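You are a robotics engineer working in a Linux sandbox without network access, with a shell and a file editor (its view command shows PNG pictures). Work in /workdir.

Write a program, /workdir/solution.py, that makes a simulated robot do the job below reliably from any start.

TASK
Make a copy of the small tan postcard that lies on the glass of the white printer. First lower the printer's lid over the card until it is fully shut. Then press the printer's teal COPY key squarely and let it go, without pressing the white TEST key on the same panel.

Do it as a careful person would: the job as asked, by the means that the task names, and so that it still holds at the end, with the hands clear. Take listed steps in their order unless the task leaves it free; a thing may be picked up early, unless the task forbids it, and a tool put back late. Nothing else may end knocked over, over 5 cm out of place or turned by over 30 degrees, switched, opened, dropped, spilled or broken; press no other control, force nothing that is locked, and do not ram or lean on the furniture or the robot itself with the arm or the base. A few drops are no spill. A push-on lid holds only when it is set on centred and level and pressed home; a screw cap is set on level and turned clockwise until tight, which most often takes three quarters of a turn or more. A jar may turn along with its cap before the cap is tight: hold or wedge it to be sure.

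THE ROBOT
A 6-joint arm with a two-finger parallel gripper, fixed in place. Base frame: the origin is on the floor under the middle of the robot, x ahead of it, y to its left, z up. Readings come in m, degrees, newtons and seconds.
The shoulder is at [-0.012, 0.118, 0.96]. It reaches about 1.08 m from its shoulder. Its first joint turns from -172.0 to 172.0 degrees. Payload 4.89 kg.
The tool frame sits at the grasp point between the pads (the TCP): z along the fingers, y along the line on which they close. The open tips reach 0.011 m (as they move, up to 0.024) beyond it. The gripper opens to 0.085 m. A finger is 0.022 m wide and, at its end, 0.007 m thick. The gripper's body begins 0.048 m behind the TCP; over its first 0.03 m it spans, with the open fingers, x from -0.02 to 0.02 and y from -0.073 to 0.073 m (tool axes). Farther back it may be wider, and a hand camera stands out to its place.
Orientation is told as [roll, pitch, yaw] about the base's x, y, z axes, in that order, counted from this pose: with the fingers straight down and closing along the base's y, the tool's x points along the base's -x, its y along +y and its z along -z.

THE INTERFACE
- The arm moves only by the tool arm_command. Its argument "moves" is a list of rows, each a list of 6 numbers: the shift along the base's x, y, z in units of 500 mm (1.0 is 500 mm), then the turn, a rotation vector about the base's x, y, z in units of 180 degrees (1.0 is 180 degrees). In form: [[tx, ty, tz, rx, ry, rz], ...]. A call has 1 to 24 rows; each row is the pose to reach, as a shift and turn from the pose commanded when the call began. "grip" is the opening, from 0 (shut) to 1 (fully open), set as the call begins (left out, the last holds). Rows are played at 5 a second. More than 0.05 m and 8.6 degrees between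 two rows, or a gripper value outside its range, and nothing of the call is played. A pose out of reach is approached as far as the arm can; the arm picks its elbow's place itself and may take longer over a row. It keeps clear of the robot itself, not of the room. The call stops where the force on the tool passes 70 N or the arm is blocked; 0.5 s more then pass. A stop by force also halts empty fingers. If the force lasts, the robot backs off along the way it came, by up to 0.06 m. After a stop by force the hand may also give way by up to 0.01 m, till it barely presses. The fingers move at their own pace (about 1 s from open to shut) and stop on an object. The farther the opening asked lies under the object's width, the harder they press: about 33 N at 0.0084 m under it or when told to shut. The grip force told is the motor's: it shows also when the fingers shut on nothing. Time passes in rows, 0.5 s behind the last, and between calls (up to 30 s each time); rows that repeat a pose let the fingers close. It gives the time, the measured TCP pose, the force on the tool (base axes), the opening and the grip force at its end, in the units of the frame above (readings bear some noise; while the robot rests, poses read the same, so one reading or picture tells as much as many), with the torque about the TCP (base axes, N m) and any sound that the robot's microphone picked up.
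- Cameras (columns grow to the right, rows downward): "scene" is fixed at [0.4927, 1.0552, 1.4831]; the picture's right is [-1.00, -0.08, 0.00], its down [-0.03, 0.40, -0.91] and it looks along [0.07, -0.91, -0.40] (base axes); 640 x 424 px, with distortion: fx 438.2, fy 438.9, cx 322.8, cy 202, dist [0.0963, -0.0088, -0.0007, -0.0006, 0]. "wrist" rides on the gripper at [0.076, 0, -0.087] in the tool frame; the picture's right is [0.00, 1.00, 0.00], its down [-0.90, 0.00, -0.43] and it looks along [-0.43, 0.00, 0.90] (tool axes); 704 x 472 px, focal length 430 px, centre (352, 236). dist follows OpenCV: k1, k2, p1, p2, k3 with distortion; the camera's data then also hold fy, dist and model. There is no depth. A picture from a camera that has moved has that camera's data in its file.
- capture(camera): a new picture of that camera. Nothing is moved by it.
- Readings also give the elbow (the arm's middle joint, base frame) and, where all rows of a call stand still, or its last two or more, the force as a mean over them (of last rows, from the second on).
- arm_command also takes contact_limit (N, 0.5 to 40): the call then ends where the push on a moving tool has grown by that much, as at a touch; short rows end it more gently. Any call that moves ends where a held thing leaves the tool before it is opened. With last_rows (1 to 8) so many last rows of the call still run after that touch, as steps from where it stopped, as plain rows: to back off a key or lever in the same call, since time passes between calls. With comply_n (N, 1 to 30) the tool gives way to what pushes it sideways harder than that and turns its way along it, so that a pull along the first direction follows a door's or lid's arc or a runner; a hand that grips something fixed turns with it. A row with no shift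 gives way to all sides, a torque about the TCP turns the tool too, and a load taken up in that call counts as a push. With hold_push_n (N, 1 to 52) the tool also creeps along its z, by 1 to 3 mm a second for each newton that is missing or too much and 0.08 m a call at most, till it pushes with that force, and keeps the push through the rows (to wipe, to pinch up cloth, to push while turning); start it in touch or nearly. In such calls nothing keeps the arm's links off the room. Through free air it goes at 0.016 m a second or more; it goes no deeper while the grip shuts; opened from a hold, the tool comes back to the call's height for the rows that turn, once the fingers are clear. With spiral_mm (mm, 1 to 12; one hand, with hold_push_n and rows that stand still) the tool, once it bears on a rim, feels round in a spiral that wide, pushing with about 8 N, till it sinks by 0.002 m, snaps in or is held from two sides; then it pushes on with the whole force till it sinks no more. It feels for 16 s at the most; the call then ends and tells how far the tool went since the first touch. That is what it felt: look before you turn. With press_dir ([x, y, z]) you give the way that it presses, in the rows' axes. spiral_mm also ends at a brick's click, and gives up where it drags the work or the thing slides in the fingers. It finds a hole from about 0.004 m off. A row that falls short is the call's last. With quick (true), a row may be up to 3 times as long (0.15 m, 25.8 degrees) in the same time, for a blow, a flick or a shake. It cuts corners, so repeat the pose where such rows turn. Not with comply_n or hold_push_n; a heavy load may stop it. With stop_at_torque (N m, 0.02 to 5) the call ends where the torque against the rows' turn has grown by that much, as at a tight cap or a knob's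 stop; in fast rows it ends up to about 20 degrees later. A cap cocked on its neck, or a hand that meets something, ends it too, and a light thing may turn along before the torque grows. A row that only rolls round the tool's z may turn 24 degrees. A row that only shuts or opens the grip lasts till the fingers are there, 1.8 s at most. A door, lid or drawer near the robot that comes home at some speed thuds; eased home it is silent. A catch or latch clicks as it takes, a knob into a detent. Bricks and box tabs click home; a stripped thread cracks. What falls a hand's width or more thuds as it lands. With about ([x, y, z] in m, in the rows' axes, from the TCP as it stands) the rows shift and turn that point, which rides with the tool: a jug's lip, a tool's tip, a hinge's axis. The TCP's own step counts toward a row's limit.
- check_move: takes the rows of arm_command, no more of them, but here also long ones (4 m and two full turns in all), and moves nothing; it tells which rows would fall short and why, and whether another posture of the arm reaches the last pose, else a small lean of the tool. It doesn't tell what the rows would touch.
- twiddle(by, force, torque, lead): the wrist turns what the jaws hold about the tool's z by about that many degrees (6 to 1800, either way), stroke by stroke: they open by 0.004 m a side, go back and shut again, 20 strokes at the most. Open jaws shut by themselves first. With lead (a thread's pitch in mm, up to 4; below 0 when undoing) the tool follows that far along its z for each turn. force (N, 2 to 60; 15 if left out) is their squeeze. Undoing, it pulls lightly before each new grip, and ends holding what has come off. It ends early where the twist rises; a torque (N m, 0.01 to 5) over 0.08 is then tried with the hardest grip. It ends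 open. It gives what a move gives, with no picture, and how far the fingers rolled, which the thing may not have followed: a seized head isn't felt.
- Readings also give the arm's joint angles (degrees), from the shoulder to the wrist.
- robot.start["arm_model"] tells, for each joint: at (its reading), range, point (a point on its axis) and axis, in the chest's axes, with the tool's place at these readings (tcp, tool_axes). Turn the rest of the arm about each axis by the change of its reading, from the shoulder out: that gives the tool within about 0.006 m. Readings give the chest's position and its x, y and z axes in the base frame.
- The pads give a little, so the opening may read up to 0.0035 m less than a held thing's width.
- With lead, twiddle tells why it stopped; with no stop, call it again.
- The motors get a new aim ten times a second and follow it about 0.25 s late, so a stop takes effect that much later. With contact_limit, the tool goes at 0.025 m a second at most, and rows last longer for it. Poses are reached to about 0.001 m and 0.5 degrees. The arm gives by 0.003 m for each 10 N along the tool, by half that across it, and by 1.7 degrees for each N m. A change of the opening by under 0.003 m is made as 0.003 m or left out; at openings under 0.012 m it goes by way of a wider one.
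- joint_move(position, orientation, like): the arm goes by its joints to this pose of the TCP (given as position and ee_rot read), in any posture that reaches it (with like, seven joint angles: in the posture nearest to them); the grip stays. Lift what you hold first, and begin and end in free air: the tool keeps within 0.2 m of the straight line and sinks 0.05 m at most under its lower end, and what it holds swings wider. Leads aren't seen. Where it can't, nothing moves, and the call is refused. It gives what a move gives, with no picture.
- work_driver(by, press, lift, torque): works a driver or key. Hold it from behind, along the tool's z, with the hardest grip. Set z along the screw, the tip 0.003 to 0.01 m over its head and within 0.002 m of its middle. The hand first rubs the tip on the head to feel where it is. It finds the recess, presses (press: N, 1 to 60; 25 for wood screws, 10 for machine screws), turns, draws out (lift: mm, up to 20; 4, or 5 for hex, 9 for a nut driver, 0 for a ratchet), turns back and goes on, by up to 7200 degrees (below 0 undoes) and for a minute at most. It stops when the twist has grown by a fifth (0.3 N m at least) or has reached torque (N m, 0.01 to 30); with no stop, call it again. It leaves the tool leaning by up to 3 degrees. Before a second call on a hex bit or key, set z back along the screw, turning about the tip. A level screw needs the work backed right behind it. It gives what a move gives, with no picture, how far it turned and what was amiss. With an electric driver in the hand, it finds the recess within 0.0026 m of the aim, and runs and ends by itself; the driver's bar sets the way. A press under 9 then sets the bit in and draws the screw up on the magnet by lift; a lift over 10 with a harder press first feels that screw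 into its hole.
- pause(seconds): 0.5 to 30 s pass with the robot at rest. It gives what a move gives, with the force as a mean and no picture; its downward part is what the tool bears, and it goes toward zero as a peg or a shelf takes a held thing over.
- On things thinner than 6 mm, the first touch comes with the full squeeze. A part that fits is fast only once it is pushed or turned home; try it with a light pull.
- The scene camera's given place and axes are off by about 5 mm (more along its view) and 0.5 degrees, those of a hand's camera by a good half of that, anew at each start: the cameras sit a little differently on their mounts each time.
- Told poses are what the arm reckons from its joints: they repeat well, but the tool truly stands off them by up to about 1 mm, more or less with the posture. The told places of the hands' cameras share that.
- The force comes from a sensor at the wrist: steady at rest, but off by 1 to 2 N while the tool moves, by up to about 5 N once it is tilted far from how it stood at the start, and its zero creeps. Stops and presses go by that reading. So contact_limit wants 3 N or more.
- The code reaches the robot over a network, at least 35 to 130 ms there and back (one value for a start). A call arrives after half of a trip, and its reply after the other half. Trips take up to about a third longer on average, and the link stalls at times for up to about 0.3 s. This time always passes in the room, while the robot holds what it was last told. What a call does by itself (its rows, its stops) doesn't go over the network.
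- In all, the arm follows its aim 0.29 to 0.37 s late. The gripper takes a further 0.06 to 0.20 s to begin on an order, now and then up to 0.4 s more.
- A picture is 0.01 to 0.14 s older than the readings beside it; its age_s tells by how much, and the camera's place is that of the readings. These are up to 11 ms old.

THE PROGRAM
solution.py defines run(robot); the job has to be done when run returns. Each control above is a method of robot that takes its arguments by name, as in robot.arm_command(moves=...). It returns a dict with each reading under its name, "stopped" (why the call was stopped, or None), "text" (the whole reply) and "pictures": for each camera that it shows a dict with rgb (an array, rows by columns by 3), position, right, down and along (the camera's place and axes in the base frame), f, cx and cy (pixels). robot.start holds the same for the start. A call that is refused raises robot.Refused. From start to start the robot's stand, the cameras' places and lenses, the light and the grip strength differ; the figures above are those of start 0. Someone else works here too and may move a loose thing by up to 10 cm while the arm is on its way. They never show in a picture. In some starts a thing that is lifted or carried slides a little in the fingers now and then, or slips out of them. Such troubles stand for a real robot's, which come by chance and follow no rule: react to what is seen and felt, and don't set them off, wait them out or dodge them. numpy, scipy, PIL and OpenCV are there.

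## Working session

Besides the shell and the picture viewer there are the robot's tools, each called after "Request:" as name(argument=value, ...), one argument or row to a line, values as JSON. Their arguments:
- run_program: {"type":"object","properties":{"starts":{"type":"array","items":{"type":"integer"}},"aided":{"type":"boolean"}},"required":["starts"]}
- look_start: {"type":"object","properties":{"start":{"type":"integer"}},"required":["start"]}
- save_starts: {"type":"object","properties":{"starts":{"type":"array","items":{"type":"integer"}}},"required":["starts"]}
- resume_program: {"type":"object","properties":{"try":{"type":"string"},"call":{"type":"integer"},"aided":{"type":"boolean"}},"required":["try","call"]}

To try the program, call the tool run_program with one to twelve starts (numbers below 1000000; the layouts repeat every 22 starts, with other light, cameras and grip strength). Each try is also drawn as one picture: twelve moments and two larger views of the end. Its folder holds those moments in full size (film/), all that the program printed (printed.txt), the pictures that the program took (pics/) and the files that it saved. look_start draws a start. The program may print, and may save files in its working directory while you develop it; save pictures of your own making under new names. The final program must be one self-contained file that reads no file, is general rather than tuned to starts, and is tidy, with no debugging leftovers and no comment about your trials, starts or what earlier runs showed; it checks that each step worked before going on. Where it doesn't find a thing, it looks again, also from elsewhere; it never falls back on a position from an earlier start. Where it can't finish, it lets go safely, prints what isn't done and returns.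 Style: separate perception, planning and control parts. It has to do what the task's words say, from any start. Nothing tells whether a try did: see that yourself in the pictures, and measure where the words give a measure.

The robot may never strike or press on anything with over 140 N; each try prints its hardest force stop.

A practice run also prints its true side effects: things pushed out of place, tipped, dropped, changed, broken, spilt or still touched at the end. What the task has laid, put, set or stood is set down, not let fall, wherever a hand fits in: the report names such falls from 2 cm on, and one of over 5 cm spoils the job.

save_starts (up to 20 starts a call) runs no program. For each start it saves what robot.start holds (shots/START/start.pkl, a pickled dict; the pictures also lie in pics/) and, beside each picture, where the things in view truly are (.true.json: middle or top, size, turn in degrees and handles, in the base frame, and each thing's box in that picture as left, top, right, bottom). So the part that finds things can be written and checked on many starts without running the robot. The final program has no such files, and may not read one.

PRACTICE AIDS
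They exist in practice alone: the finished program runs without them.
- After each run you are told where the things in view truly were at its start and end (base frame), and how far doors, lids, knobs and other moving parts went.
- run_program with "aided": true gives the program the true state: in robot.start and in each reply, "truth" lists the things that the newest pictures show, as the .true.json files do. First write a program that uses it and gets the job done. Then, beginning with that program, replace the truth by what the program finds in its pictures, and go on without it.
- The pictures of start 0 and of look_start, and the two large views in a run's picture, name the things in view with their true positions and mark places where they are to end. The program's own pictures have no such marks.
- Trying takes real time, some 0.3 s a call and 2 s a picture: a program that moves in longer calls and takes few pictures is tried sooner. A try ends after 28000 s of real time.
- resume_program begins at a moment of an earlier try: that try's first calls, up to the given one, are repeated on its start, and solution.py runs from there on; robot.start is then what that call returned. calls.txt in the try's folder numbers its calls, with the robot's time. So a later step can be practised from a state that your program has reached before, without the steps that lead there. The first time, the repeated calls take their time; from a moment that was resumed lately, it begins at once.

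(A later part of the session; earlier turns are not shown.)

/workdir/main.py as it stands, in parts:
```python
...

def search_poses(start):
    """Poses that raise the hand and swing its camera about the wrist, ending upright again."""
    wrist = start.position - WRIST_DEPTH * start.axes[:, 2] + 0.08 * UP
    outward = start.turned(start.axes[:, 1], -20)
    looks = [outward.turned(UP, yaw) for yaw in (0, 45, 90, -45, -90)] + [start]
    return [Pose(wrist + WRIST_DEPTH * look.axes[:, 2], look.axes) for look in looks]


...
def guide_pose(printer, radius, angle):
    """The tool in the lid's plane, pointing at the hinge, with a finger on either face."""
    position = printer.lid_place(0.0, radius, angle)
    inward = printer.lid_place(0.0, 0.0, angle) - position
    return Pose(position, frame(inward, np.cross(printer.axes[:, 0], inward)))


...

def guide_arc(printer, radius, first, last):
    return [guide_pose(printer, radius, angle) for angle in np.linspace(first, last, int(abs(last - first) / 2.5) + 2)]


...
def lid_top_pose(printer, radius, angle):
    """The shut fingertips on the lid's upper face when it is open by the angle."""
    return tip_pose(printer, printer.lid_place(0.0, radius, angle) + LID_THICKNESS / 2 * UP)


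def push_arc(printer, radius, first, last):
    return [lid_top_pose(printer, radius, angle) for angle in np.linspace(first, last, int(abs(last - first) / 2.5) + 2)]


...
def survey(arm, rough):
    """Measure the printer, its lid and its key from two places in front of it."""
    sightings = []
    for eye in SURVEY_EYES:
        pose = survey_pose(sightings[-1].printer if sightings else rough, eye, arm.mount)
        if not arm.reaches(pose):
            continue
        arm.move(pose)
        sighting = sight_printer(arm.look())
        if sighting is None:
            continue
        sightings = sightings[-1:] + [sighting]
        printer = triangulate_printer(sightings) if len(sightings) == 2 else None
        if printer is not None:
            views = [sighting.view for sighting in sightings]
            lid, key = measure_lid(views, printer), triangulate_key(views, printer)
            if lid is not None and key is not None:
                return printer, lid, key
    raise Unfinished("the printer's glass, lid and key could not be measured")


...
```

```bash
cd /workdir && python3 - <<'EOF'
s=open('main.py').read()
s=s.replace("views = [sighting.view for sighting in sightings]","views = [each.view for each in sightings]")
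s=s.replace('''def guide_arc(printer, radius, first, last):
    return [guide_pose(printer, radius, angle) for angle in np.linspace(first, last, int(abs(last - first) / 2.5) + 2)]
''','''def guide_arc(printer, radius, first, last):
    return [guide_pose(printer, radius, angle) for angle in arc_angles(first, last)]
''')
s=s.replace('''def push_arc(printer, radius, first, last):
    return [lid_top_pose(printer, radius, angle) for angle in np.linspace(first, last, int(abs(last - first) / 2.5) + 2)]
''','''def push_arc(printer, radius, first, last):
    return [lid_top_pose(printer, radius, angle) for angle in arc_angles(first, last)]
''')
s=s.replace('''def search_poses(start):''','''def arc_angles(first, last, step=2.5):
    return np.linspace(first, last, int(abs(last - first) / step) + 2)


def search_poses(start):''')
open('main.py','w').write(s)
EOF
cp main.py solution.py; python3 -m pyflakes solution.py 2>&1 | head; awk 'length>120{print FILENAME": "FNR": "length}' solution.py; grep -n "print(\|open(\|truth\|imwrite" solution.py; python3 -c "import ast;ast.parse(open('solution.py').read())"; sed -n '/^# -* planning/,$p' solution.py
```

```text
python3.13: No module named pyflakes
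668:        print("Done: the lid is shut over the card and COPY was pressed once.")
671:        print(f"Stopped: {trouble}. Not done: {', '.join(to_do) or 'parking the arm'}.")
# ------------------------------------------------------------------------------ planning

SURVEY_EYES = [(0.03, 0.32, 0.46), (-0.18, 0.18, 0.47), (-0.08, 0.36, 0.52), (0.05, 0.20, 0.50), (-0.25, 0.30, 0.45)]
GUIDE_OPENING = 0.05      # the lid's edge rides loosely between the fingers
GUIDE_DEPTH = 0.015       # of the TCP within the lid's edge
GUIDE_CLEARANCE = 0.06    # of the TCP beyond the lid's edge, when the fingers are off it
HANDOVER_ANGLE = 30       # below it, the fingertips push the lid from above
CATCH_ANGLE = 5.5         # below it, the catch may take hold and the tool only creeps
KEY_CLEARANCE = 0.07      # of the fingertips over the key, so that they do not hide it


def frame(z, y):
    """Right-handed axes with this z, and with y as near to the given one as can be."""
    z = unit(z)
    y = unit(y - (y @ z) * z)
    return np.column_stack([np.cross(y, z), y, z])


def arc_angles(first, last, step=2.5):
    return np.linspace(first, last, int(abs(last - first) / step) + 2)


def search_poses(start):
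    """Poses that raise the hand and swing its camera about the wrist, ending upright again."""
    wrist = start.position - WRIST_DEPTH * start.axes[:, 2] + 0.08 * UP
    outward = start.turned(start.axes[:, 1], -20)
    looks = [outward.turned(UP, yaw) for yaw in (0, 45, 90, -45, -90)] + [start]
    return [Pose(wrist + WRIST_DEPTH * look.axes[:, 2], look.axes) for look in looks]


def survey_pose(printer, eye, mount):
    """The tool pose whose camera looks from the eye point at the glass and the open lid."""
    position = printer.place(*eye)
    axes = frame(printer.place(0.03, -0.05, 0.11) - position, printer.axes[:, 0]) @ mount.axes.T
    return Pose(position - axes @ mount.position, axes)


def guide_pose(printer, radius, angle):
    """The tool in the lid's plane, pointing at the hinge, with a finger on either face."""
    position = printer.lid_place(0.0, radius, angle)
    inward = printer.lid_place(0.0, 0.0, angle) - position
    return Pose(position, frame(inward, np.cross(printer.axes[:, 0], inward)))


def stand_off_pose(printer, lid):
    """Where the hand lines up with the open lid, well clear of its edge."""
    return guide_pose(printer, lid.length + 1.5 * GUIDE_CLEARANCE, lid.angle)


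def guide_arc(printer, radius, first, last):
    return [guide_pose(printer, radius, angle) for angle in arc_angles(first, last)]


def tip_pose(printer, point):
    """The tool straight down, with its shut fingertips at the point."""
    return Pose(point + TIP_REACH * UP, frame(-UP, printer.axes[:, 1]))


def lid_top_pose(printer, radius, angle):
    """The shut fingertips on the lid's upper face when it is open by the angle."""
    return tip_pose(printer, printer.lid_place(0.0, radius, angle) + LID_THICKNESS / 2 * UP)


def push_arc(printer, radius, first, last):
    return [lid_top_pose(printer, radius, angle) for angle in arc_angles(first, last)]


def interpolate(start, poses, step, turn=7.0):
    """Poses along straight legs through the given ones, at most a step and a turn apart."""
    path = []
    for end in poses:
        shift = end.position - start.position
        spin = Rotation.from_matrix(end.axes @ start.axes.T).as_rotvec(degrees=True)
        count = int(max(np.linalg.norm(shift) / step, np.linalg.norm(spin) / turn)) + 1
        path += [start.shifted(shift * k / count).turned(spin, k / count) for k in range(1, count + 1)]
        start = end
    return path


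# ------------------------------------------------------------------------------- control

class Arm:
    """Moves and pictures in terms of base-frame poses."""
    MAX_ROWS = 24
    NUDGE = 0.0015
    SEAT = 0.004

    def __init__(self, robot):
        self.robot = robot
        self._read(robot.start)
        camera = robot.start["pictures"]["wrist"]
        to_tool = self.pose.axes.T
        self.mount = Pose(to_tool @ (camera["position"] - self.pose.position),
                          frame(to_tool @ camera["along"], to_tool @ camera["right"]))

    def _read(self, reply):
        turn = Rotation.from_euler("xyz", reply["ee_rot"], degrees=True).as_matrix()
        self.pose = Pose(np.array(reply["position"], float), turn @ FINGERS_DOWN)
        self.opening = reply["width"]
        self.reply = reply

    @staticmethod
    def _rows(start, poses):
        return [[*((pose.position - start.position) / 0.5).tolist(),
                 *(Rotation.from_matrix(pose.axes @ start.axes.T).as_rotvec() / np.pi).tolist()]
                for pose in poses]

    def _play(self, poses, step, **options):
        """Go through the poses; False if the robot was stopped on the way."""
        path = [self.pose] + interpolate(self.pose, poses, step)
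        for first in range(0, len(path) - 1, self.MAX_ROWS):
            rows = self._rows(path[first], path[first + 1:first + 1 + self.MAX_ROWS])
            self._read(self.robot.arm_command(moves=rows, **options))
            if self.reply["stopped"]:
                return False
            if "out of reach" in self.reply["text"]:
                raise Unfinished("a pose is out of the arm's reach")
        return True

    def reaches(self, *poses):
        return "would fall short" not in self.robot.check_move(moves=self._rows(self.pose, poses))["text"]

    def move(self, *poses, step=0.04):
        """Go through free air and make sure of the arrival."""
        for _ in range(3):
            if not self._play(poses, step):
                raise Unfinished(f"the arm was stopped ({self.reply['stopped']})")
            if np.linalg.norm(self.pose.position - poses[-1].position) < 0.0015:
                return
            poses = poses[-1:]
        raise Unfinished("the arm did not arrive where it was sent")

    def feel(self, *poses, limit, step=0.02):
        """Go slowly through the poses; True if a push of that many newtons ended the move."""
        return not self._play(poses, step, contact_limit=limit)

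    def ease_home(self, limit, depth):
        """Nudge down until something clicks, and a little on to seat it; True if it clicked.

        The pace keeps a catch's snap soft. It gives up at the depth or at a push of the limit.
        """
        unloaded = self.reply["wrist_force"][2]
        for _ in range(round(depth / self.NUDGE)):
            free = self._play([self.pose.shifted(-self.NUDGE * UP)], step=0.0006)
            if "click" in str(self.reply.get("heard")):
                self._play([self.pose.shifted(-self.SEAT * UP)], step=0.0011)
                return True
            if not free or self.reply["wrist_force"][2] - unloaded > limit:
                break
        return False

    def set_opening(self, opening):
        self._read(self.robot.arm_command(moves=[[0.0] * 6], grip=opening / FULL_OPENING))

    def wait(self, seconds):
        self._read(self.robot.pause(seconds=seconds))

    def roomier_roll(self):
        """The larger turn about the tool's z that the wrist allows, up to half a turn."""
        room = max(self.reply["joints allow a turn about the tool's z of"], key=abs)
        return float(np.clip(room, -180, 180))

    def look(self, camera="wrist"):
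        return self.view(self.robot.capture(camera=camera), camera)

    def view(self, reply, camera):
        """A reply's picture; in the wrist camera's, the fingers are masked."""
        inner = self.opening / 2 - 0.004
        profile = [(inner, TIP_REACH), (inner + 0.02, TIP_REACH), (inner, -0.05), (0.075, -0.05), (0.075, -0.025)]
        fingers = [np.array([[x, side * y, z] for x in (-0.013, 0.013) for y, z in profile])
                   @ self.pose.axes.T + self.pose.position for side in (1, -1)]
        return View(reply["pictures"][camera], fingers if camera == "wrist" else ())

    def back_away(self):
        """Draw the fingers out along their own line, which frees them from lid and key alike."""
        path = interpolate(self.pose, [self.pose.shifted(-0.06 * self.pose.axes[:, 2])], step=0.02)
        self._read(self.robot.arm_command(moves=self._rows(self.pose, path)))


# ------------------------------------------------------------------------------- the job

def search_printer(arm):
    """A first, rough sighting of the printer; the hand looks about if none is at hand."""
    def views():
        for camera in ("scene", "wrist"):
            yield arm.view(arm.robot.start, camera)
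        for pose in search_poses(arm.pose):
            if arm.reaches(pose):
                arm.move(pose)
                yield arm.look("wrist")
                yield arm.look("scene")

    for view in views():
        sighting = sight_printer(view)
        if sighting is not None:
            return sighting.printer
    raise Unfinished("the printer was not found")


def survey(arm, rough):
    """Measure the printer, its lid and its key from two places in front of it."""
    sightings = []
    for eye in SURVEY_EYES:
        pose = survey_pose(sightings[-1].printer if sightings else rough, eye, arm.mount)
        if not arm.reaches(pose):
            continue
        arm.move(pose)
        sighting = sight_printer(arm.look())
        if sighting is None:
            continue
        sightings = sightings[-1:] + [sighting]
        printer = triangulate_printer(sightings) if len(sightings) == 2 else None
        if printer is not None:
            views = [each.view for each in sightings]
            lid, key = measure_lid(views, printer), triangulate_key(views, printer)
            if lid is not None and key is not None:
                return printer, lid, key
    raise Unfinished("the printer's glass, lid and key could not be measured")


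def ready_to_shut(arm, printer, lid, key):
    """A last look from near the lid, or else from elsewhere: is the printer unmoved, the card on its glass?"""
    near = stand_off_pose(printer, lid).shifted(0.12 * printer.axes[:, 1])
    for pose in [near] + [survey_pose(printer, eye, arm.mount) for eye in SURVEY_EYES[:2]]:
        arm.move(pose)
        view = arm.look()
        if key_is_in_place(view, printer, key) and card_is_on_glass(view, printer):
            return True
    return False


def guide_lid(arm, printer, lid):
    """Take the lid most of the way down between the fingers and end above it; True if it followed."""
    outside, inside = lid.length + GUIDE_CLEARANCE, lid.length - GUIDE_DEPTH
    arm.move(stand_off_pose(printer, lid), guide_pose(printer, outside, lid.angle))
    arm.set_opening(GUIDE_OPENING)
    if arm.feel(guide_pose(printer, inside, lid.angle), limit=5):
        arm.back_away()
        return False
    if arm.feel(*guide_arc(printer, inside, lid.angle, HANDOVER_ANGLE), limit=30):
        raise Unfinished("the lid resists being lowered")
    released = HANDOVER_ANGLE + 4
    arm.move(guide_pose(printer, inside, released), guide_pose(printer, outside, released), step=0.012)
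    arm.move(guide_pose(printer, outside, 55), tip_pose(printer, printer.place(0.0, 0.03, 0.26)))
    return glass_is_covered(arm.look(), printer)


def lower_lid(arm, printer):
    """Lower the lid over the card, measuring anew after a miss; returns the printer, lid and key."""
    for _ in range(3):
        arm.set_opening(FULL_OPENING)
        printer, lid, key = survey(arm, printer)
        if not ready_to_shut(arm, printer, lid, key):
            trouble = "the card is not seen lying on the glass"
        elif not guide_lid(arm, printer, lid):
            trouble = "the fingers did not catch the lid"
        else:
            return printer, lid, key
    raise Unfinished(trouble)


def lid_height(arm, printer, radius):
    """Feel the height of the lowered lid's top at this distance from the hinge."""
    shut = lid_top_pose(printer, radius, 0)
    arm.move(arm.pose.shifted(0.025 * UP), shut.shifted(0.02 * UP))
    if not arm.feel(shut.shifted(-0.012 * UP), limit=4, step=0.002):
        raise Unfinished("the lid was not felt over the glass")
    return arm.pose.position[2] - TIP_REACH


def latch_lid(arm, printer, lid):
    """Push the lid down and home until it lies level; returns the height of its top."""
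    radius, clear = lid.length - 0.025, HANDOVER_ANGLE + 12
    arm.set_opening(0.0)
    arm.move(lid_top_pose(printer, radius, clear))
    arm.feel(*push_arc(printer, radius, clear, CATCH_ANGLE), limit=30)
    for force in (30, 45):
        arm.ease_home(limit=force, depth=0.055)
        rear, front = lid_height(arm, printer, radius / 3), lid_height(arm, printer, radius)
        if abs(front - rear) < 0.0025:
            return front
    raise Unfinished("the lid does not shut fully")


def aim_at_key(arm, printer, key):
    """Hover over the key and place it from two opposite sides, which cancels the camera's offset."""
    for shift in ((0.0, 0.0, 0.0), (0.0, 0.015, 0.015), (0.0, -0.015, 0.015)):
        hover = tip_pose(printer, key + KEY_CLEARANCE * UP + printer.axes @ shift)
        arm.move(arm.pose.shifted((hover.position[2] - arm.pose.position[2]) * UP), hover)
        roll = arm.roomier_roll()
        halfway, opposite = (hover.turned(hover.axes[:, 2], share * roll) for share in (0.5, 1.0))
        arm.move(halfway, opposite)
        views = [arm.look()]
        arm.move(halfway, hover)
        views.append(arm.look())
        found = triangulate_key(views, printer)
        if found is not None:
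            return found, hover, views[-1]
    raise Unfinished("the COPY key was not seen from close by")


def press_copy(arm, printer, key, lid_top):
    """Press the key squarely, let it go and await the copy; again only if it neither clicked nor counted."""
    for force in (20, 40):
        key, hover, before = aim_at_key(arm, printer, key)
        over_key = tip_pose(printer, np.array([key[0], key[1], max(key[2] + 0.006, lid_top - 0.003)]))
        arm.move(over_key, step=0.015)
        clicked = arm.ease_home(limit=force, depth=0.045)
        arm.move(over_key, hover, step=0.02)
        for _ in range(4):
            arm.wait(3)
            if counter_changed(before, arm.look(), printer, key):
                return
        if clicked:
            raise Unfinished("COPY clicked, but the counter was not seen to change")
    raise Unfinished("the COPY key does not respond")


def run(robot):
    arm = Arm(robot)
    to_do = ["shut the lid", "press COPY"]
    try:
        printer, lid, key = lower_lid(arm, search_printer(arm))
        lid_top = latch_lid(arm, printer, lid)
        to_do.pop(0)
        press_copy(arm, printer, key, lid_top)
        to_do.pop(0)
        arm.move(tip_pose(printer, printer.place(0.0, 0.15, 0.20)))
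        print("Done: the lid is shut over the card and COPY was pressed once.")
    except (Unfinished, robot.Refused) as trouble:
        arm.back_away()
        print(f"Stopped: {trouble}. Not done: {', '.join(to_do) or 'parking the arm'}.")
```

Request:
run_program(
  starts=[1001,2002,3003,4004,5005,6006,7007,8008,9009,10010,11011,12012],
)

```text
start 1001: the program ran to its end; ended at 120 s after 64 calls; force stops 0; side effects: none; picture: runs/022_start1001/film.png
truly, at the start (base frame, m): printer lid middle [0.808, 0.1, 1.005], turned to 85.0 degrees (shut 0.0, open 85.0); printer copy key middle [0.806, 0.389, 0.868], slid to -0.0 (shut 0.0, open 0.002); printer test page key middle [0.834, 0.361, 0.868], slid to -0.0 (shut 0.0, open 0.002); diffuser dome middle [0.257, -0.464, 1.257], turned -135.0 degrees; scent diffuser middle [0.257, -0.464, 1.161], turned -135.0 degrees
truly, at the end (base frame, m): printer lid middle [0.724, 0.185, 0.875], turned to -0.0 degrees (shut 0.0, open 85.0); printer copy key middle [0.806, 0.389, 0.868], slid to -0.0 (shut 0.0, open 0.002); printer test page key middle [0.834, 0.361, 0.868], slid to -0.0 (shut 0.0, open 0.002); printer middle [0.776, 0.179, 0.835], turned -135.0 degrees; printer ink door middle [0.785, 0.403, 0.795], turned to 0.1 degrees (shut 0.0, open 70.0); printer paper stack middle [0.893, 0.062, 0.886], turned -135.0 degrees; phone charging pad plug middle [1.007, 0.078, 1.166], turned -135.0 degrees; phone charging pad cord middle [1.031, 0.163, 0.955]
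truly, parts that move: printer lid turns from 0 (shut) to 85 (open) degrees: 85 at the start, -0 to 85 on the way, -0 at the end; printer copy key slides from 0 (shut) to 2 (open) mm: -0 at the start, -0 to 2.5 on the way, -0 at the end; printer test page key slides from 0 (shut) to 2 (open) mm: -0 at the start, -0 to -0 on the way, -0 at the end; printer ink door turns from 0 (shut) to 70 (open) degrees: 0 at the start, 0 to 0.1 on the way, 0.1 at the end; upper filing drawer slides from 0 (shut) to 317 (open) mm: 0 at the start, 0 to 0 on the way, 0 at the end
Done: the lid is shut over the card and COPY was pressed once.

start 2002: the program ran to its end; ended at 116 s after 61 calls; force stops 0; side effects: none; picture: runs/022_start2002/film.png
truly, at the start (base frame, m): printer lid middle [0.808, 0.171, 1.005], turned to 85.0 degrees (shut 0.0, open 85.0); printer copy key middle [0.806, 0.46, 0.868], slid to -0.0 (shut 0.0, open 0.002); printer test page key middle [0.834, 0.431, 0.868], slid to -0.0 (shut 0.0, open 0.002)
truly, at the end (base frame, m): printer lid middle [0.724, 0.255, 0.875], turned to -0.0 degrees (shut 0.0, open 85.0); printer copy key middle [0.806, 0.46, 0.868], slid to -0.0 (shut 0.0, open 0.002); printer test page key middle [0.834, 0.431, 0.868], slid to -0.0 (shut 0.0, open 0.002); printer middle [0.776, 0.25, 0.835], turned -135.0 degrees; printer ink door middle [0.785, 0.474, 0.795], turned to 0.1 degrees (shut 0.0, open 70.0); printer paper stack middle [0.893, 0.133, 0.886], turned -135.0 degrees; phone charging pad cord middle [1.031, 0.233, 0.955]; phone charging pad plug middle [1.007, 0.148, 1.166], turned -135.0 degrees
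truly, parts that move: printer lid turns from 0 (shut) to 85 (open) degrees: 85 at the start, -0 to 85 on the way, -0 at the end; printer copy key slides from 0 (shut) to 2 (open) mm: -0 at the start, -0 to 2.5 on the way, -0 at the end; printer test page key slides from 0 (shut) to 2 (open) mm: -0 at the start, -0 to -0 on the way, -0 at the end; printer ink door turns from 0 (shut) to 70 (open) degrees: 0 at the start, 0 to 0.1 on the way, 0.1 at the end; upper filing drawer slides from 0 (shut) to 317 (open) mm: 0 at the start, 0 to 0 on the way, 0 at the end
Done: the lid is shut over the card and COPY was pressed once.

start 3003: the program ran to its end; ended at 112 s after 60 calls; force stops 0; side effects: none; picture: runs/022_start3003/film.png
truly, at the start (base frame, m): printer lid middle [0.808, 0.1, 1.005], turned to 85.0 degrees (shut 0.0, open 85.0); printer copy key middle [0.806, 0.389, 0.868], slid to -0.0 (shut 0.0, open 0.002); printer test page key middle [0.834, 0.361, 0.868], slid to -0.0 (shut 0.0, open 0.002)
truly, at the end (base frame, m): printer lid middle [0.724, 0.185, 0.875], turned to -0.0 degrees (shut 0.0, open 85.0); printer copy key middle [0.806, 0.389, 0.868], slid to -0.0 (shut 0.0, open 0.002); printer test page key middle [0.834, 0.361, 0.868], slid to -0.0 (shut 0.0, open 0.002); printer middle [0.776, 0.179, 0.835], turned -135.0 degrees; printer ink door middle [0.785, 0.403, 0.795], turned to 0.1 degrees (shut 0.0, open 70.0); printer paper stack middle [0.893, 0.062, 0.886], turned -135.0 degrees; phone charging pad cord middle [1.031, 0.163, 0.955]
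truly, parts that move: printer lid turns from 0 (shut) to 85 (open) degrees: 85 at the start, -0 to 85 on the way, -0 at the end; printer copy key slides from 0 (shut) to 2 (open) mm: -0 at the start, -0 to 2.5 on the way, -0 at the end; printer test page key slides from 0 (shut) to 2 (open) mm: -0 at the start, -0 to -0 on the way, -0 at the end; printer ink door turns from 0 (shut) to 70 (open) degrees: 0 at the start, 0 to 0.1 on the way, 0.1 at the end; upper filing drawer slides from 0 (shut) to 317 (open) mm: 0 at the start, 0 to 0 on the way, 0 at the end
Done: the lid is shut over the card and COPY was pressed once.

start 4004: the program ran to its end; ended at 107 s after 59 calls; force stops 0; side effects: none; picture: runs/022_start4004/film.png
truly, at the start (base frame, m): printer lid middle [0.808, 0.171, 1.005], turned to 85.0 degrees (shut 0.0, open 85.0); printer copy key middle [0.806, 0.46, 0.868], slid to -0.0 (shut 0.0, open 0.002); printer test page key middle [0.834, 0.432, 0.868], slid to -0.0 (shut 0.0, open 0.002)
truly, at the end (base frame, m): printer lid middle [0.724, 0.256, 0.875], turned to -0.0 degrees (shut 0.0, open 85.0); printer copy key middle [0.806, 0.46, 0.868], slid to -0.0 (shut 0.0, open 0.002); printer test page key middle [0.834, 0.432, 0.868], slid to -0.0 (shut 0.0, open 0.002); printer middle [0.776, 0.25, 0.835], turned -135.0 degrees; printer ink door middle [0.785, 0.474, 0.795], turned to 0.1 degrees (shut 0.0, open 70.0); printer paper stack middle [0.893, 0.133, 0.886], turned -135.0 degrees; phone charging pad cord middle [1.031, 0.233, 0.955]
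truly, parts that move: printer lid turns from 0 (shut) to 85 (open) degrees: 85 at the start, -0 to 85 on the way, -0 at the end; printer copy key slides from 0 (shut) to 2 (open) mm: -0 at the start, -0 to 2.5 on the way, -0 at the end; printer test page key slides from 0 (shut) to 2 (open) mm: -0 at the start, -0 to -0 on the way, -0 at the end; printer ink door turns from 0 (shut) to 70 (open) degrees: 0 at the start, 0 to 0.1 on the way, 0.1 at the end; upper filing drawer slides from 0 (shut) to 317 (open) mm: 0 at the start, 0 to 0 on the way, 0 at the end
Done: the lid is shut over the card and COPY was pressed once.

start 5005: the program ran to its end; ended at 104 s after 57 calls; force stops 0; side effects: none; picture: runs/022_start5005/film.png
truly, at the start (base frame, m): printer lid middle [0.808, 0.1, 1.005], turned to 85.0 degrees (shut 0.0, open 85.0); printer copy key middle [0.806, 0.389, 0.868], slid to -0.0 (shut 0.0, open 0.002); printer test page key middle [0.834, 0.361, 0.868], slid to -0.0 (shut 0.0, open 0.002)
truly, at the end (base frame, m): printer lid middle [0.724, 0.185, 0.875], turned to -0.0 degrees (shut 0.0, open 85.0); printer copy key middle [0.806, 0.389, 0.868], slid to -0.0 (shut 0.0, open 0.002); printer test page key middle [0.834, 0.361, 0.868], slid to -0.0 (shut 0.0, open 0.002); printer middle [0.776, 0.179, 0.835], turned -135.0 degrees; printer ink door middle [0.785, 0.403, 0.795], turned to 0.1 degrees (shut 0.0, open 70.0); printer paper stack middle [0.893, 0.062, 0.887], turned -135.0 degrees; phone charging pad cord middle [1.031, 0.163, 0.955]
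truly, parts that move: printer lid turns from 0 (shut) to 85 (open) degrees: 85 at the start, -0 to 85 on the way, -0 at the end; printer copy key slides from 0 (shut) to 2 (open) mm: -0 at the start, -0 to 2.5 on the way, -0 at the end; printer test page key slides from 0 (shut) to 2 (open) mm: -0 at the start, -0 to -0 on the way, -0 at the end; printer ink door turns from 0 (shut) to 70 (open) degrees: 0 at the start, 0 to 0.1 on the way, 0.1 at the end; upper filing drawer slides from 0 (shut) to 317 (open) mm: 0 at the start, 0 to 0 on the way, 0 at the end
Done: the lid is shut over the card and COPY was pressed once.

start 6006: the program ran to its end; ended at 122 s after 63 calls; force stops 0; side effects: none; picture: runs/022_start6006/film.png
truly, at the start (base frame, m): printer lid middle [0.808, 0.171, 1.005], turned to 85.0 degrees (shut 0.0, open 85.0); printer copy key middle [0.806, 0.46, 0.868], slid to -0.0 (shut 0.0, open 0.002); printer test page key middle [0.834, 0.432, 0.868], slid to -0.0 (shut 0.0, open 0.002)
truly, at the end (base frame, m): printer lid middle [0.724, 0.256, 0.875], turned to -0.0 degrees (shut 0.0, open 85.0); printer copy key middle [0.806, 0.46, 0.868], slid to -0.0 (shut 0.0, open 0.002); printer test page key middle [0.834, 0.432, 0.868], slid to -0.0 (shut 0.0, open 0.002); printer middle [0.776, 0.25, 0.835], turned -135.0 degrees; printer ink door middle [0.785, 0.474, 0.795], turned to 0.1 degrees (shut 0.0, open 70.0); printer paper stack middle [0.893, 0.133, 0.886], turned -135.0 degrees; phone charging pad cord middle [1.031, 0.233, 0.955]; phone charging pad plug middle [1.007, 0.149, 1.166], turned -135.0 degrees
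truly, parts that move: printer lid turns from 0 (shut) to 85 (open) degrees: 85 at the start, -0 to 85 on the way, -0 at the end; printer copy key slides from 0 (shut) to 2 (open) mm: -0 at the start, -0 to 2.5 on the way, -0 at the end; printer test page key slides from 0 (shut) to 2 (open) mm: -0 at the start, -0 to -0 on the way, -0 at the end; printer ink door turns from 0 (shut) to 70 (open) degrees: 0 at the start, 0 to 0.1 on the way, 0.1 at the end; upper filing drawer slides from 0 (shut) to 317 (open) mm: 0 at the start, 0 to 0 on the way, 0 at the end
Done: the lid is shut over the card and COPY was pressed once.

start 7007: the program ran to its end; ended at 113 s after 62 calls; force stops 0; side effects: none; picture: runs/022_start7007/film.png
truly, at the start (base frame, m): printer lid middle [0.808, 0.1, 1.005], turned to 85.0 degrees (shut 0.0, open 85.0); printer copy key middle [0.806, 0.389, 0.868], slid to -0.0 (shut 0.0, open 0.002); printer test page key middle [0.834, 0.361, 0.868], slid to -0.0 (shut 0.0, open 0.002)
truly, at the end (base frame, m): printer lid middle [0.724, 0.185, 0.875], turned to -0.0 degrees (shut 0.0, open 85.0); printer copy key middle [0.806, 0.389, 0.868], slid to -0.0 (shut 0.0, open 0.002); printer test page key middle [0.834, 0.361, 0.868], slid to -0.0 (shut 0.0, open 0.002); printer middle [0.776, 0.179, 0.835], turned -135.0 degrees; printer ink door middle [0.785, 0.403, 0.795], turned to 0.1 degrees (shut 0.0, open 70.0); printer paper stack middle [0.893, 0.062, 0.886], turned -135.0 degrees; phone charging pad cord middle [1.031, 0.162, 0.955]; phone charging pad plug middle [1.007, 0.078, 1.166], turned -135.0 degrees
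truly, parts that move: printer lid turns from 0 (shut) to 85 (open) degrees: 85 at the start, -0 to 85 on the way, -0 at the end; printer copy key slides from 0 (shut) to 2 (open) mm: -0 at the start, -0 to 2.5 on the way, -0 at the end; printer test page key slides from 0 (shut) to 2 (open) mm: -0 at the start, -0 to -0 on the way, -0 at the end; printer ink door turns from 0 (shut) to 70 (open) degrees: 0 at the start, 0 to 0.1 on the way, 0.1 at the end; upper filing drawer slides from 0 (shut) to 317 (open) mm: 0 at the start, 0 to 0 on the way, 0 at the end
Done: the lid is shut over the card and COPY was pressed once.

start 8008: the program ran to its end; ended at 114 s after 62 calls; force stops 0; side effects: none; picture: runs/022_start8008/film.png
truly, at the start (base frame, m): printer lid middle [0.808, 0.171, 1.005], turned to 85.0 degrees (shut 0.0, open 85.0); printer copy key middle [0.806, 0.46, 0.868], slid to -0.0 (shut 0.0, open 0.002); printer test page key middle [0.834, 0.432, 0.868], slid to -0.0 (shut 0.0, open 0.002); scent diffuser power switch middle [0.192, -0.321, 1.172], slid to 0.0 (shut 0.0, open 0.012); diffuser dome middle [0.257, -0.394, 1.257], turned -135.0 degrees; scent diffuser middle [0.257, -0.394, 1.161], turned -135.0 degrees
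truly, at the end (base frame, m): printer lid middle [0.724, 0.256, 0.875], turned to -0.0 degrees (shut 0.0, open 85.0); printer copy key middle [0.806, 0.46, 0.868], slid to -0.0 (shut 0.0, open 0.002); printer test page key middle [0.834, 0.432, 0.868], slid to -0.0 (shut 0.0, open 0.002); printer middle [0.776, 0.25, 0.835], turned -135.0 degrees; printer ink door middle [0.785, 0.474, 0.795], turned to 0.1 degrees (shut 0.0, open 70.0); printer paper stack middle [0.893, 0.133, 0.886], turned -135.0 degrees; phone charging pad cord middle [1.031, 0.233, 0.955]; phone charging pad plug middle [1.007, 0.149, 1.166], turned -135.0 degrees
truly, parts that move: printer lid turns from 0 (shut) to 85 (open) degrees: 85 at the start, -0 to 85 on the way, -0 at the end; printer copy key slides from 0 (shut) to 2 (open) mm: -0 at the start, -0 to 2.5 on the way, -0 at the end; printer test page key slides from 0 (shut) to 2 (open) mm: -0 at the start, -0 to -0 on the way, -0 at the end; scent diffuser power switch slides from 0 (shut) to 12 (open) mm: 0 at the start, 0 to 0 on the way, 0 at the end; printer ink door turns from 0 (shut) to 70 (open) degrees: 0 at the start, 0 to 0.1 on the way, 0.1 at the end; upper filing drawer slides from 0 (shut) to 317 (open) mm: 0 at the start, 0 to 0 on the way, 0 at the end
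Done: the lid is shut over the card and COPY was pressed once.

start 9009: the program ran to its end; ended at 117 s after 62 calls; force stops 0; side effects: none; picture: runs/022_start9009/film.png
truly, at the start (base frame, m): printer lid middle [0.808, 0.1, 1.005], turned to 85.0 degrees (shut 0.0, open 85.0); printer copy key middle [0.806, 0.389, 0.868], slid to -0.0 (shut 0.0, open 0.002); printer test page key middle [0.834, 0.361, 0.868], slid to -0.0 (shut 0.0, open 0.002); diffuser dome middle [0.257, -0.464, 1.257], turned -135.0 degrees
truly, at the end (base frame, m): printer lid middle [0.724, 0.185, 0.875], turned to -0.0 degrees (shut 0.0, open 85.0); printer copy key middle [0.806, 0.389, 0.868], slid to -0.0 (shut 0.0, open 0.002); printer test page key middle [0.834, 0.361, 0.868], slid to -0.0 (shut 0.0, open 0.002); printer middle [0.776, 0.179, 0.835], turned -135.0 degrees; printer ink door middle [0.785, 0.403, 0.795], turned to 0.1 degrees (shut 0.0, open 70.0); printer paper stack middle [0.893, 0.062, 0.886], turned -135.0 degrees; phone charging pad cord middle [1.031, 0.163, 0.955]; phone charging pad plug middle [1.007, 0.078, 1.166], turned -135.0 degrees
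truly, parts that move: printer lid turns from 0 (shut) to 85 (open) degrees: 85 at the start, -0 to 85 on the way, -0 at the end; printer copy key slides from 0 (shut) to 2 (open) mm: -0 at the start, -0 to 2.5 on the way, -0 at the end; printer test page key slides from 0 (shut) to 2 (open) mm: -0 at the start, -0 to -0 on the way, -0 at the end; printer ink door turns from 0 (shut) to 70 (open) degrees: 0 at the start, 0 to 0.1 on the way, 0.1 at the end; upper filing drawer slides from 0 (shut) to 317 (open) mm: 0 at the start, 0 to 0 on the way, 0 at the end
Done: the lid is shut over the card and COPY was pressed once.

start 10010: the program ran to its end; ended at 117 s after 62 calls; force stops 0; side effects: none; picture: runs/022_start10010/film.png
truly, at the start (base frame, m): printer lid middle [0.808, 0.171, 1.005], turned to 85.0 degrees (shut 0.0, open 85.0); printer copy key middle [0.806, 0.46, 0.868], slid to -0.0 (shut 0.0, open 0.002); printer test page key middle [0.834, 0.432, 0.868], slid to -0.0 (shut 0.0, open 0.002)
truly, at the end (base frame, m): printer lid middle [0.724, 0.256, 0.875], turned to -0.0 degrees (shut 0.0, open 85.0); printer copy key middle [0.806, 0.46, 0.868], slid to -0.0 (shut 0.0, open 0.002); printer test page key middle [0.834, 0.432, 0.868], slid to -0.0 (shut 0.0, open 0.002); printer middle [0.776, 0.25, 0.835], turned -135.0 degrees; printer ink door middle [0.785, 0.474, 0.795], turned to 0.1 degrees (shut 0.0, open 70.0); printer paper stack middle [0.893, 0.133, 0.886], turned -135.0 degrees; phone charging pad cord middle [1.031, 0.233, 0.955]
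truly, parts that move: printer lid turns from 0 (shut) to 85 (open) degrees: 85 at the start, -0 to 85 on the way, -0 at the end; printer copy key slides from 0 (shut) to 2 (open) mm: -0 at the start, -0 to 2.5 on the way, -0 at the end; printer test page key slides from 0 (shut) to 2 (open) mm: -0 at the start, -0 to -0 on the way, -0 at the end; printer ink door turns from 0 (shut) to 70 (open) degrees: 0 at the start, 0 to 0.1 on the way, 0.1 at the end; upper filing drawer slides from 0 (shut) to 317 (open) mm: 0 at the start, 0 to 0 on the way, 0 at the end
Done: the lid is shut over the card and COPY was pressed once.

start 11011: the program ran to its end; ended at 118 s after 63 calls; force stops 0; side effects: none; picture: runs/022_start11011/film.png
truly, at the start (base frame, m): printer lid middle [0.808, 0.1, 1.005], turned to 85.0 degrees (shut 0.0, open 85.0); printer copy key middle [0.806, 0.389, 0.868], slid to -0.0 (shut 0.0, open 0.002); printer test page key middle [0.834, 0.361, 0.868], slid to -0.0 (shut 0.0, open 0.002)
truly, at the end (base frame, m): printer lid middle [0.724, 0.185, 0.875], turned to -0.0 degrees (shut 0.0, open 85.0); printer copy key middle [0.806, 0.389, 0.868], slid to -0.0 (shut 0.0, open 0.002); printer test page key middle [0.834, 0.361, 0.868], slid to -0.0 (shut 0.0, open 0.002); printer middle [0.776, 0.179, 0.835], turned -135.0 degrees; printer ink door middle [0.785, 0.403, 0.795], turned to 0.1 degrees (shut 0.0, open 70.0); printer paper stack middle [0.893, 0.062, 0.886], turned -135.0 degrees; phone charging pad cord middle [1.031, 0.163, 0.955]; phone charging pad plug middle [1.007, 0.078, 1.166], turned -135.0 degrees
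truly, parts that move: printer lid turns from 0 (shut) to 85 (open) degrees: 85 at the start, -0 to 85 on the way, -0 at the end; printer copy key slides from 0 (shut) to 2 (open) mm: -0 at the start, -0 to 2.5 on the way, -0 at the end; printer test page key slides from 0 (shut) to 2 (open) mm: -0 at the start, -0 to -0 on the way, -0 at the end; printer ink door turns from 0 (shut) to 70 (open) degrees: 0 at the start, 0 to 0.1 on the way, 0.1 at the end; upper filing drawer slides from 0 (shut) to 317 (open) mm: 0 at the start, 0 to 0 on the way, 0 at the end
Done: the lid is shut over the card and COPY was pressed once.

start 12012: the program ran to its end; ended at 111 s after 60 calls; force stops 0; side effects: none; picture: runs/022_start12012/film.png
truly, at the start (base frame, m): printer lid middle [0.808, 0.171, 1.005], turned to 85.0 degrees (shut 0.0, open 85.0); printer copy key middle [0.806, 0.46, 0.868], slid to -0.0 (shut 0.0, open 0.002); printer test page key middle [0.834, 0.431, 0.868], slid to -0.0 (shut 0.0, open 0.002)
truly, at the end (base frame, m): printer lid middle [0.724, 0.255, 0.875], turned to -0.0 degrees (shut 0.0, open 85.0); printer copy key middle [0.806, 0.46, 0.868], slid to -0.0 (shut 0.0, open 0.002); printer test page key middle [0.834, 0.431, 0.868], slid to -0.0 (shut 0.0, open 0.002); printer middle [0.776, 0.25, 0.835], turned -135.0 degrees; printer ink door middle [0.785, 0.474, 0.795], turned to 0.1 degrees (shut 0.0, open 70.0); printer paper stack middle [0.893, 0.133, 0.886], turned -135.0 degrees
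truly, parts that move: printer lid turns from 0 (shut) to 85 (open) degrees: 85 at the start, -0 to 85 on the way, -0 at the end; printer copy key slides from 0 (shut) to 2 (open) mm: -0 at the start, -0 to 2.5 on the way, -0 at the end; printer test page key slides from 0 (shut) to 2 (open) mm: -0 at the start, -0 to -0 on the way, -0 at the end; printer ink door turns from 0 (shut) to 70 (open) degrees: 0 at the start, 0 to 0.1 on the way, 0.1 at the end; upper filing drawer slides from 0 (shut) to 317 (open) mm: 0 at the start, 0 to 0 on the way, 0 at the end
Done: the lid is shut over the card and COPY was pressed once.
```

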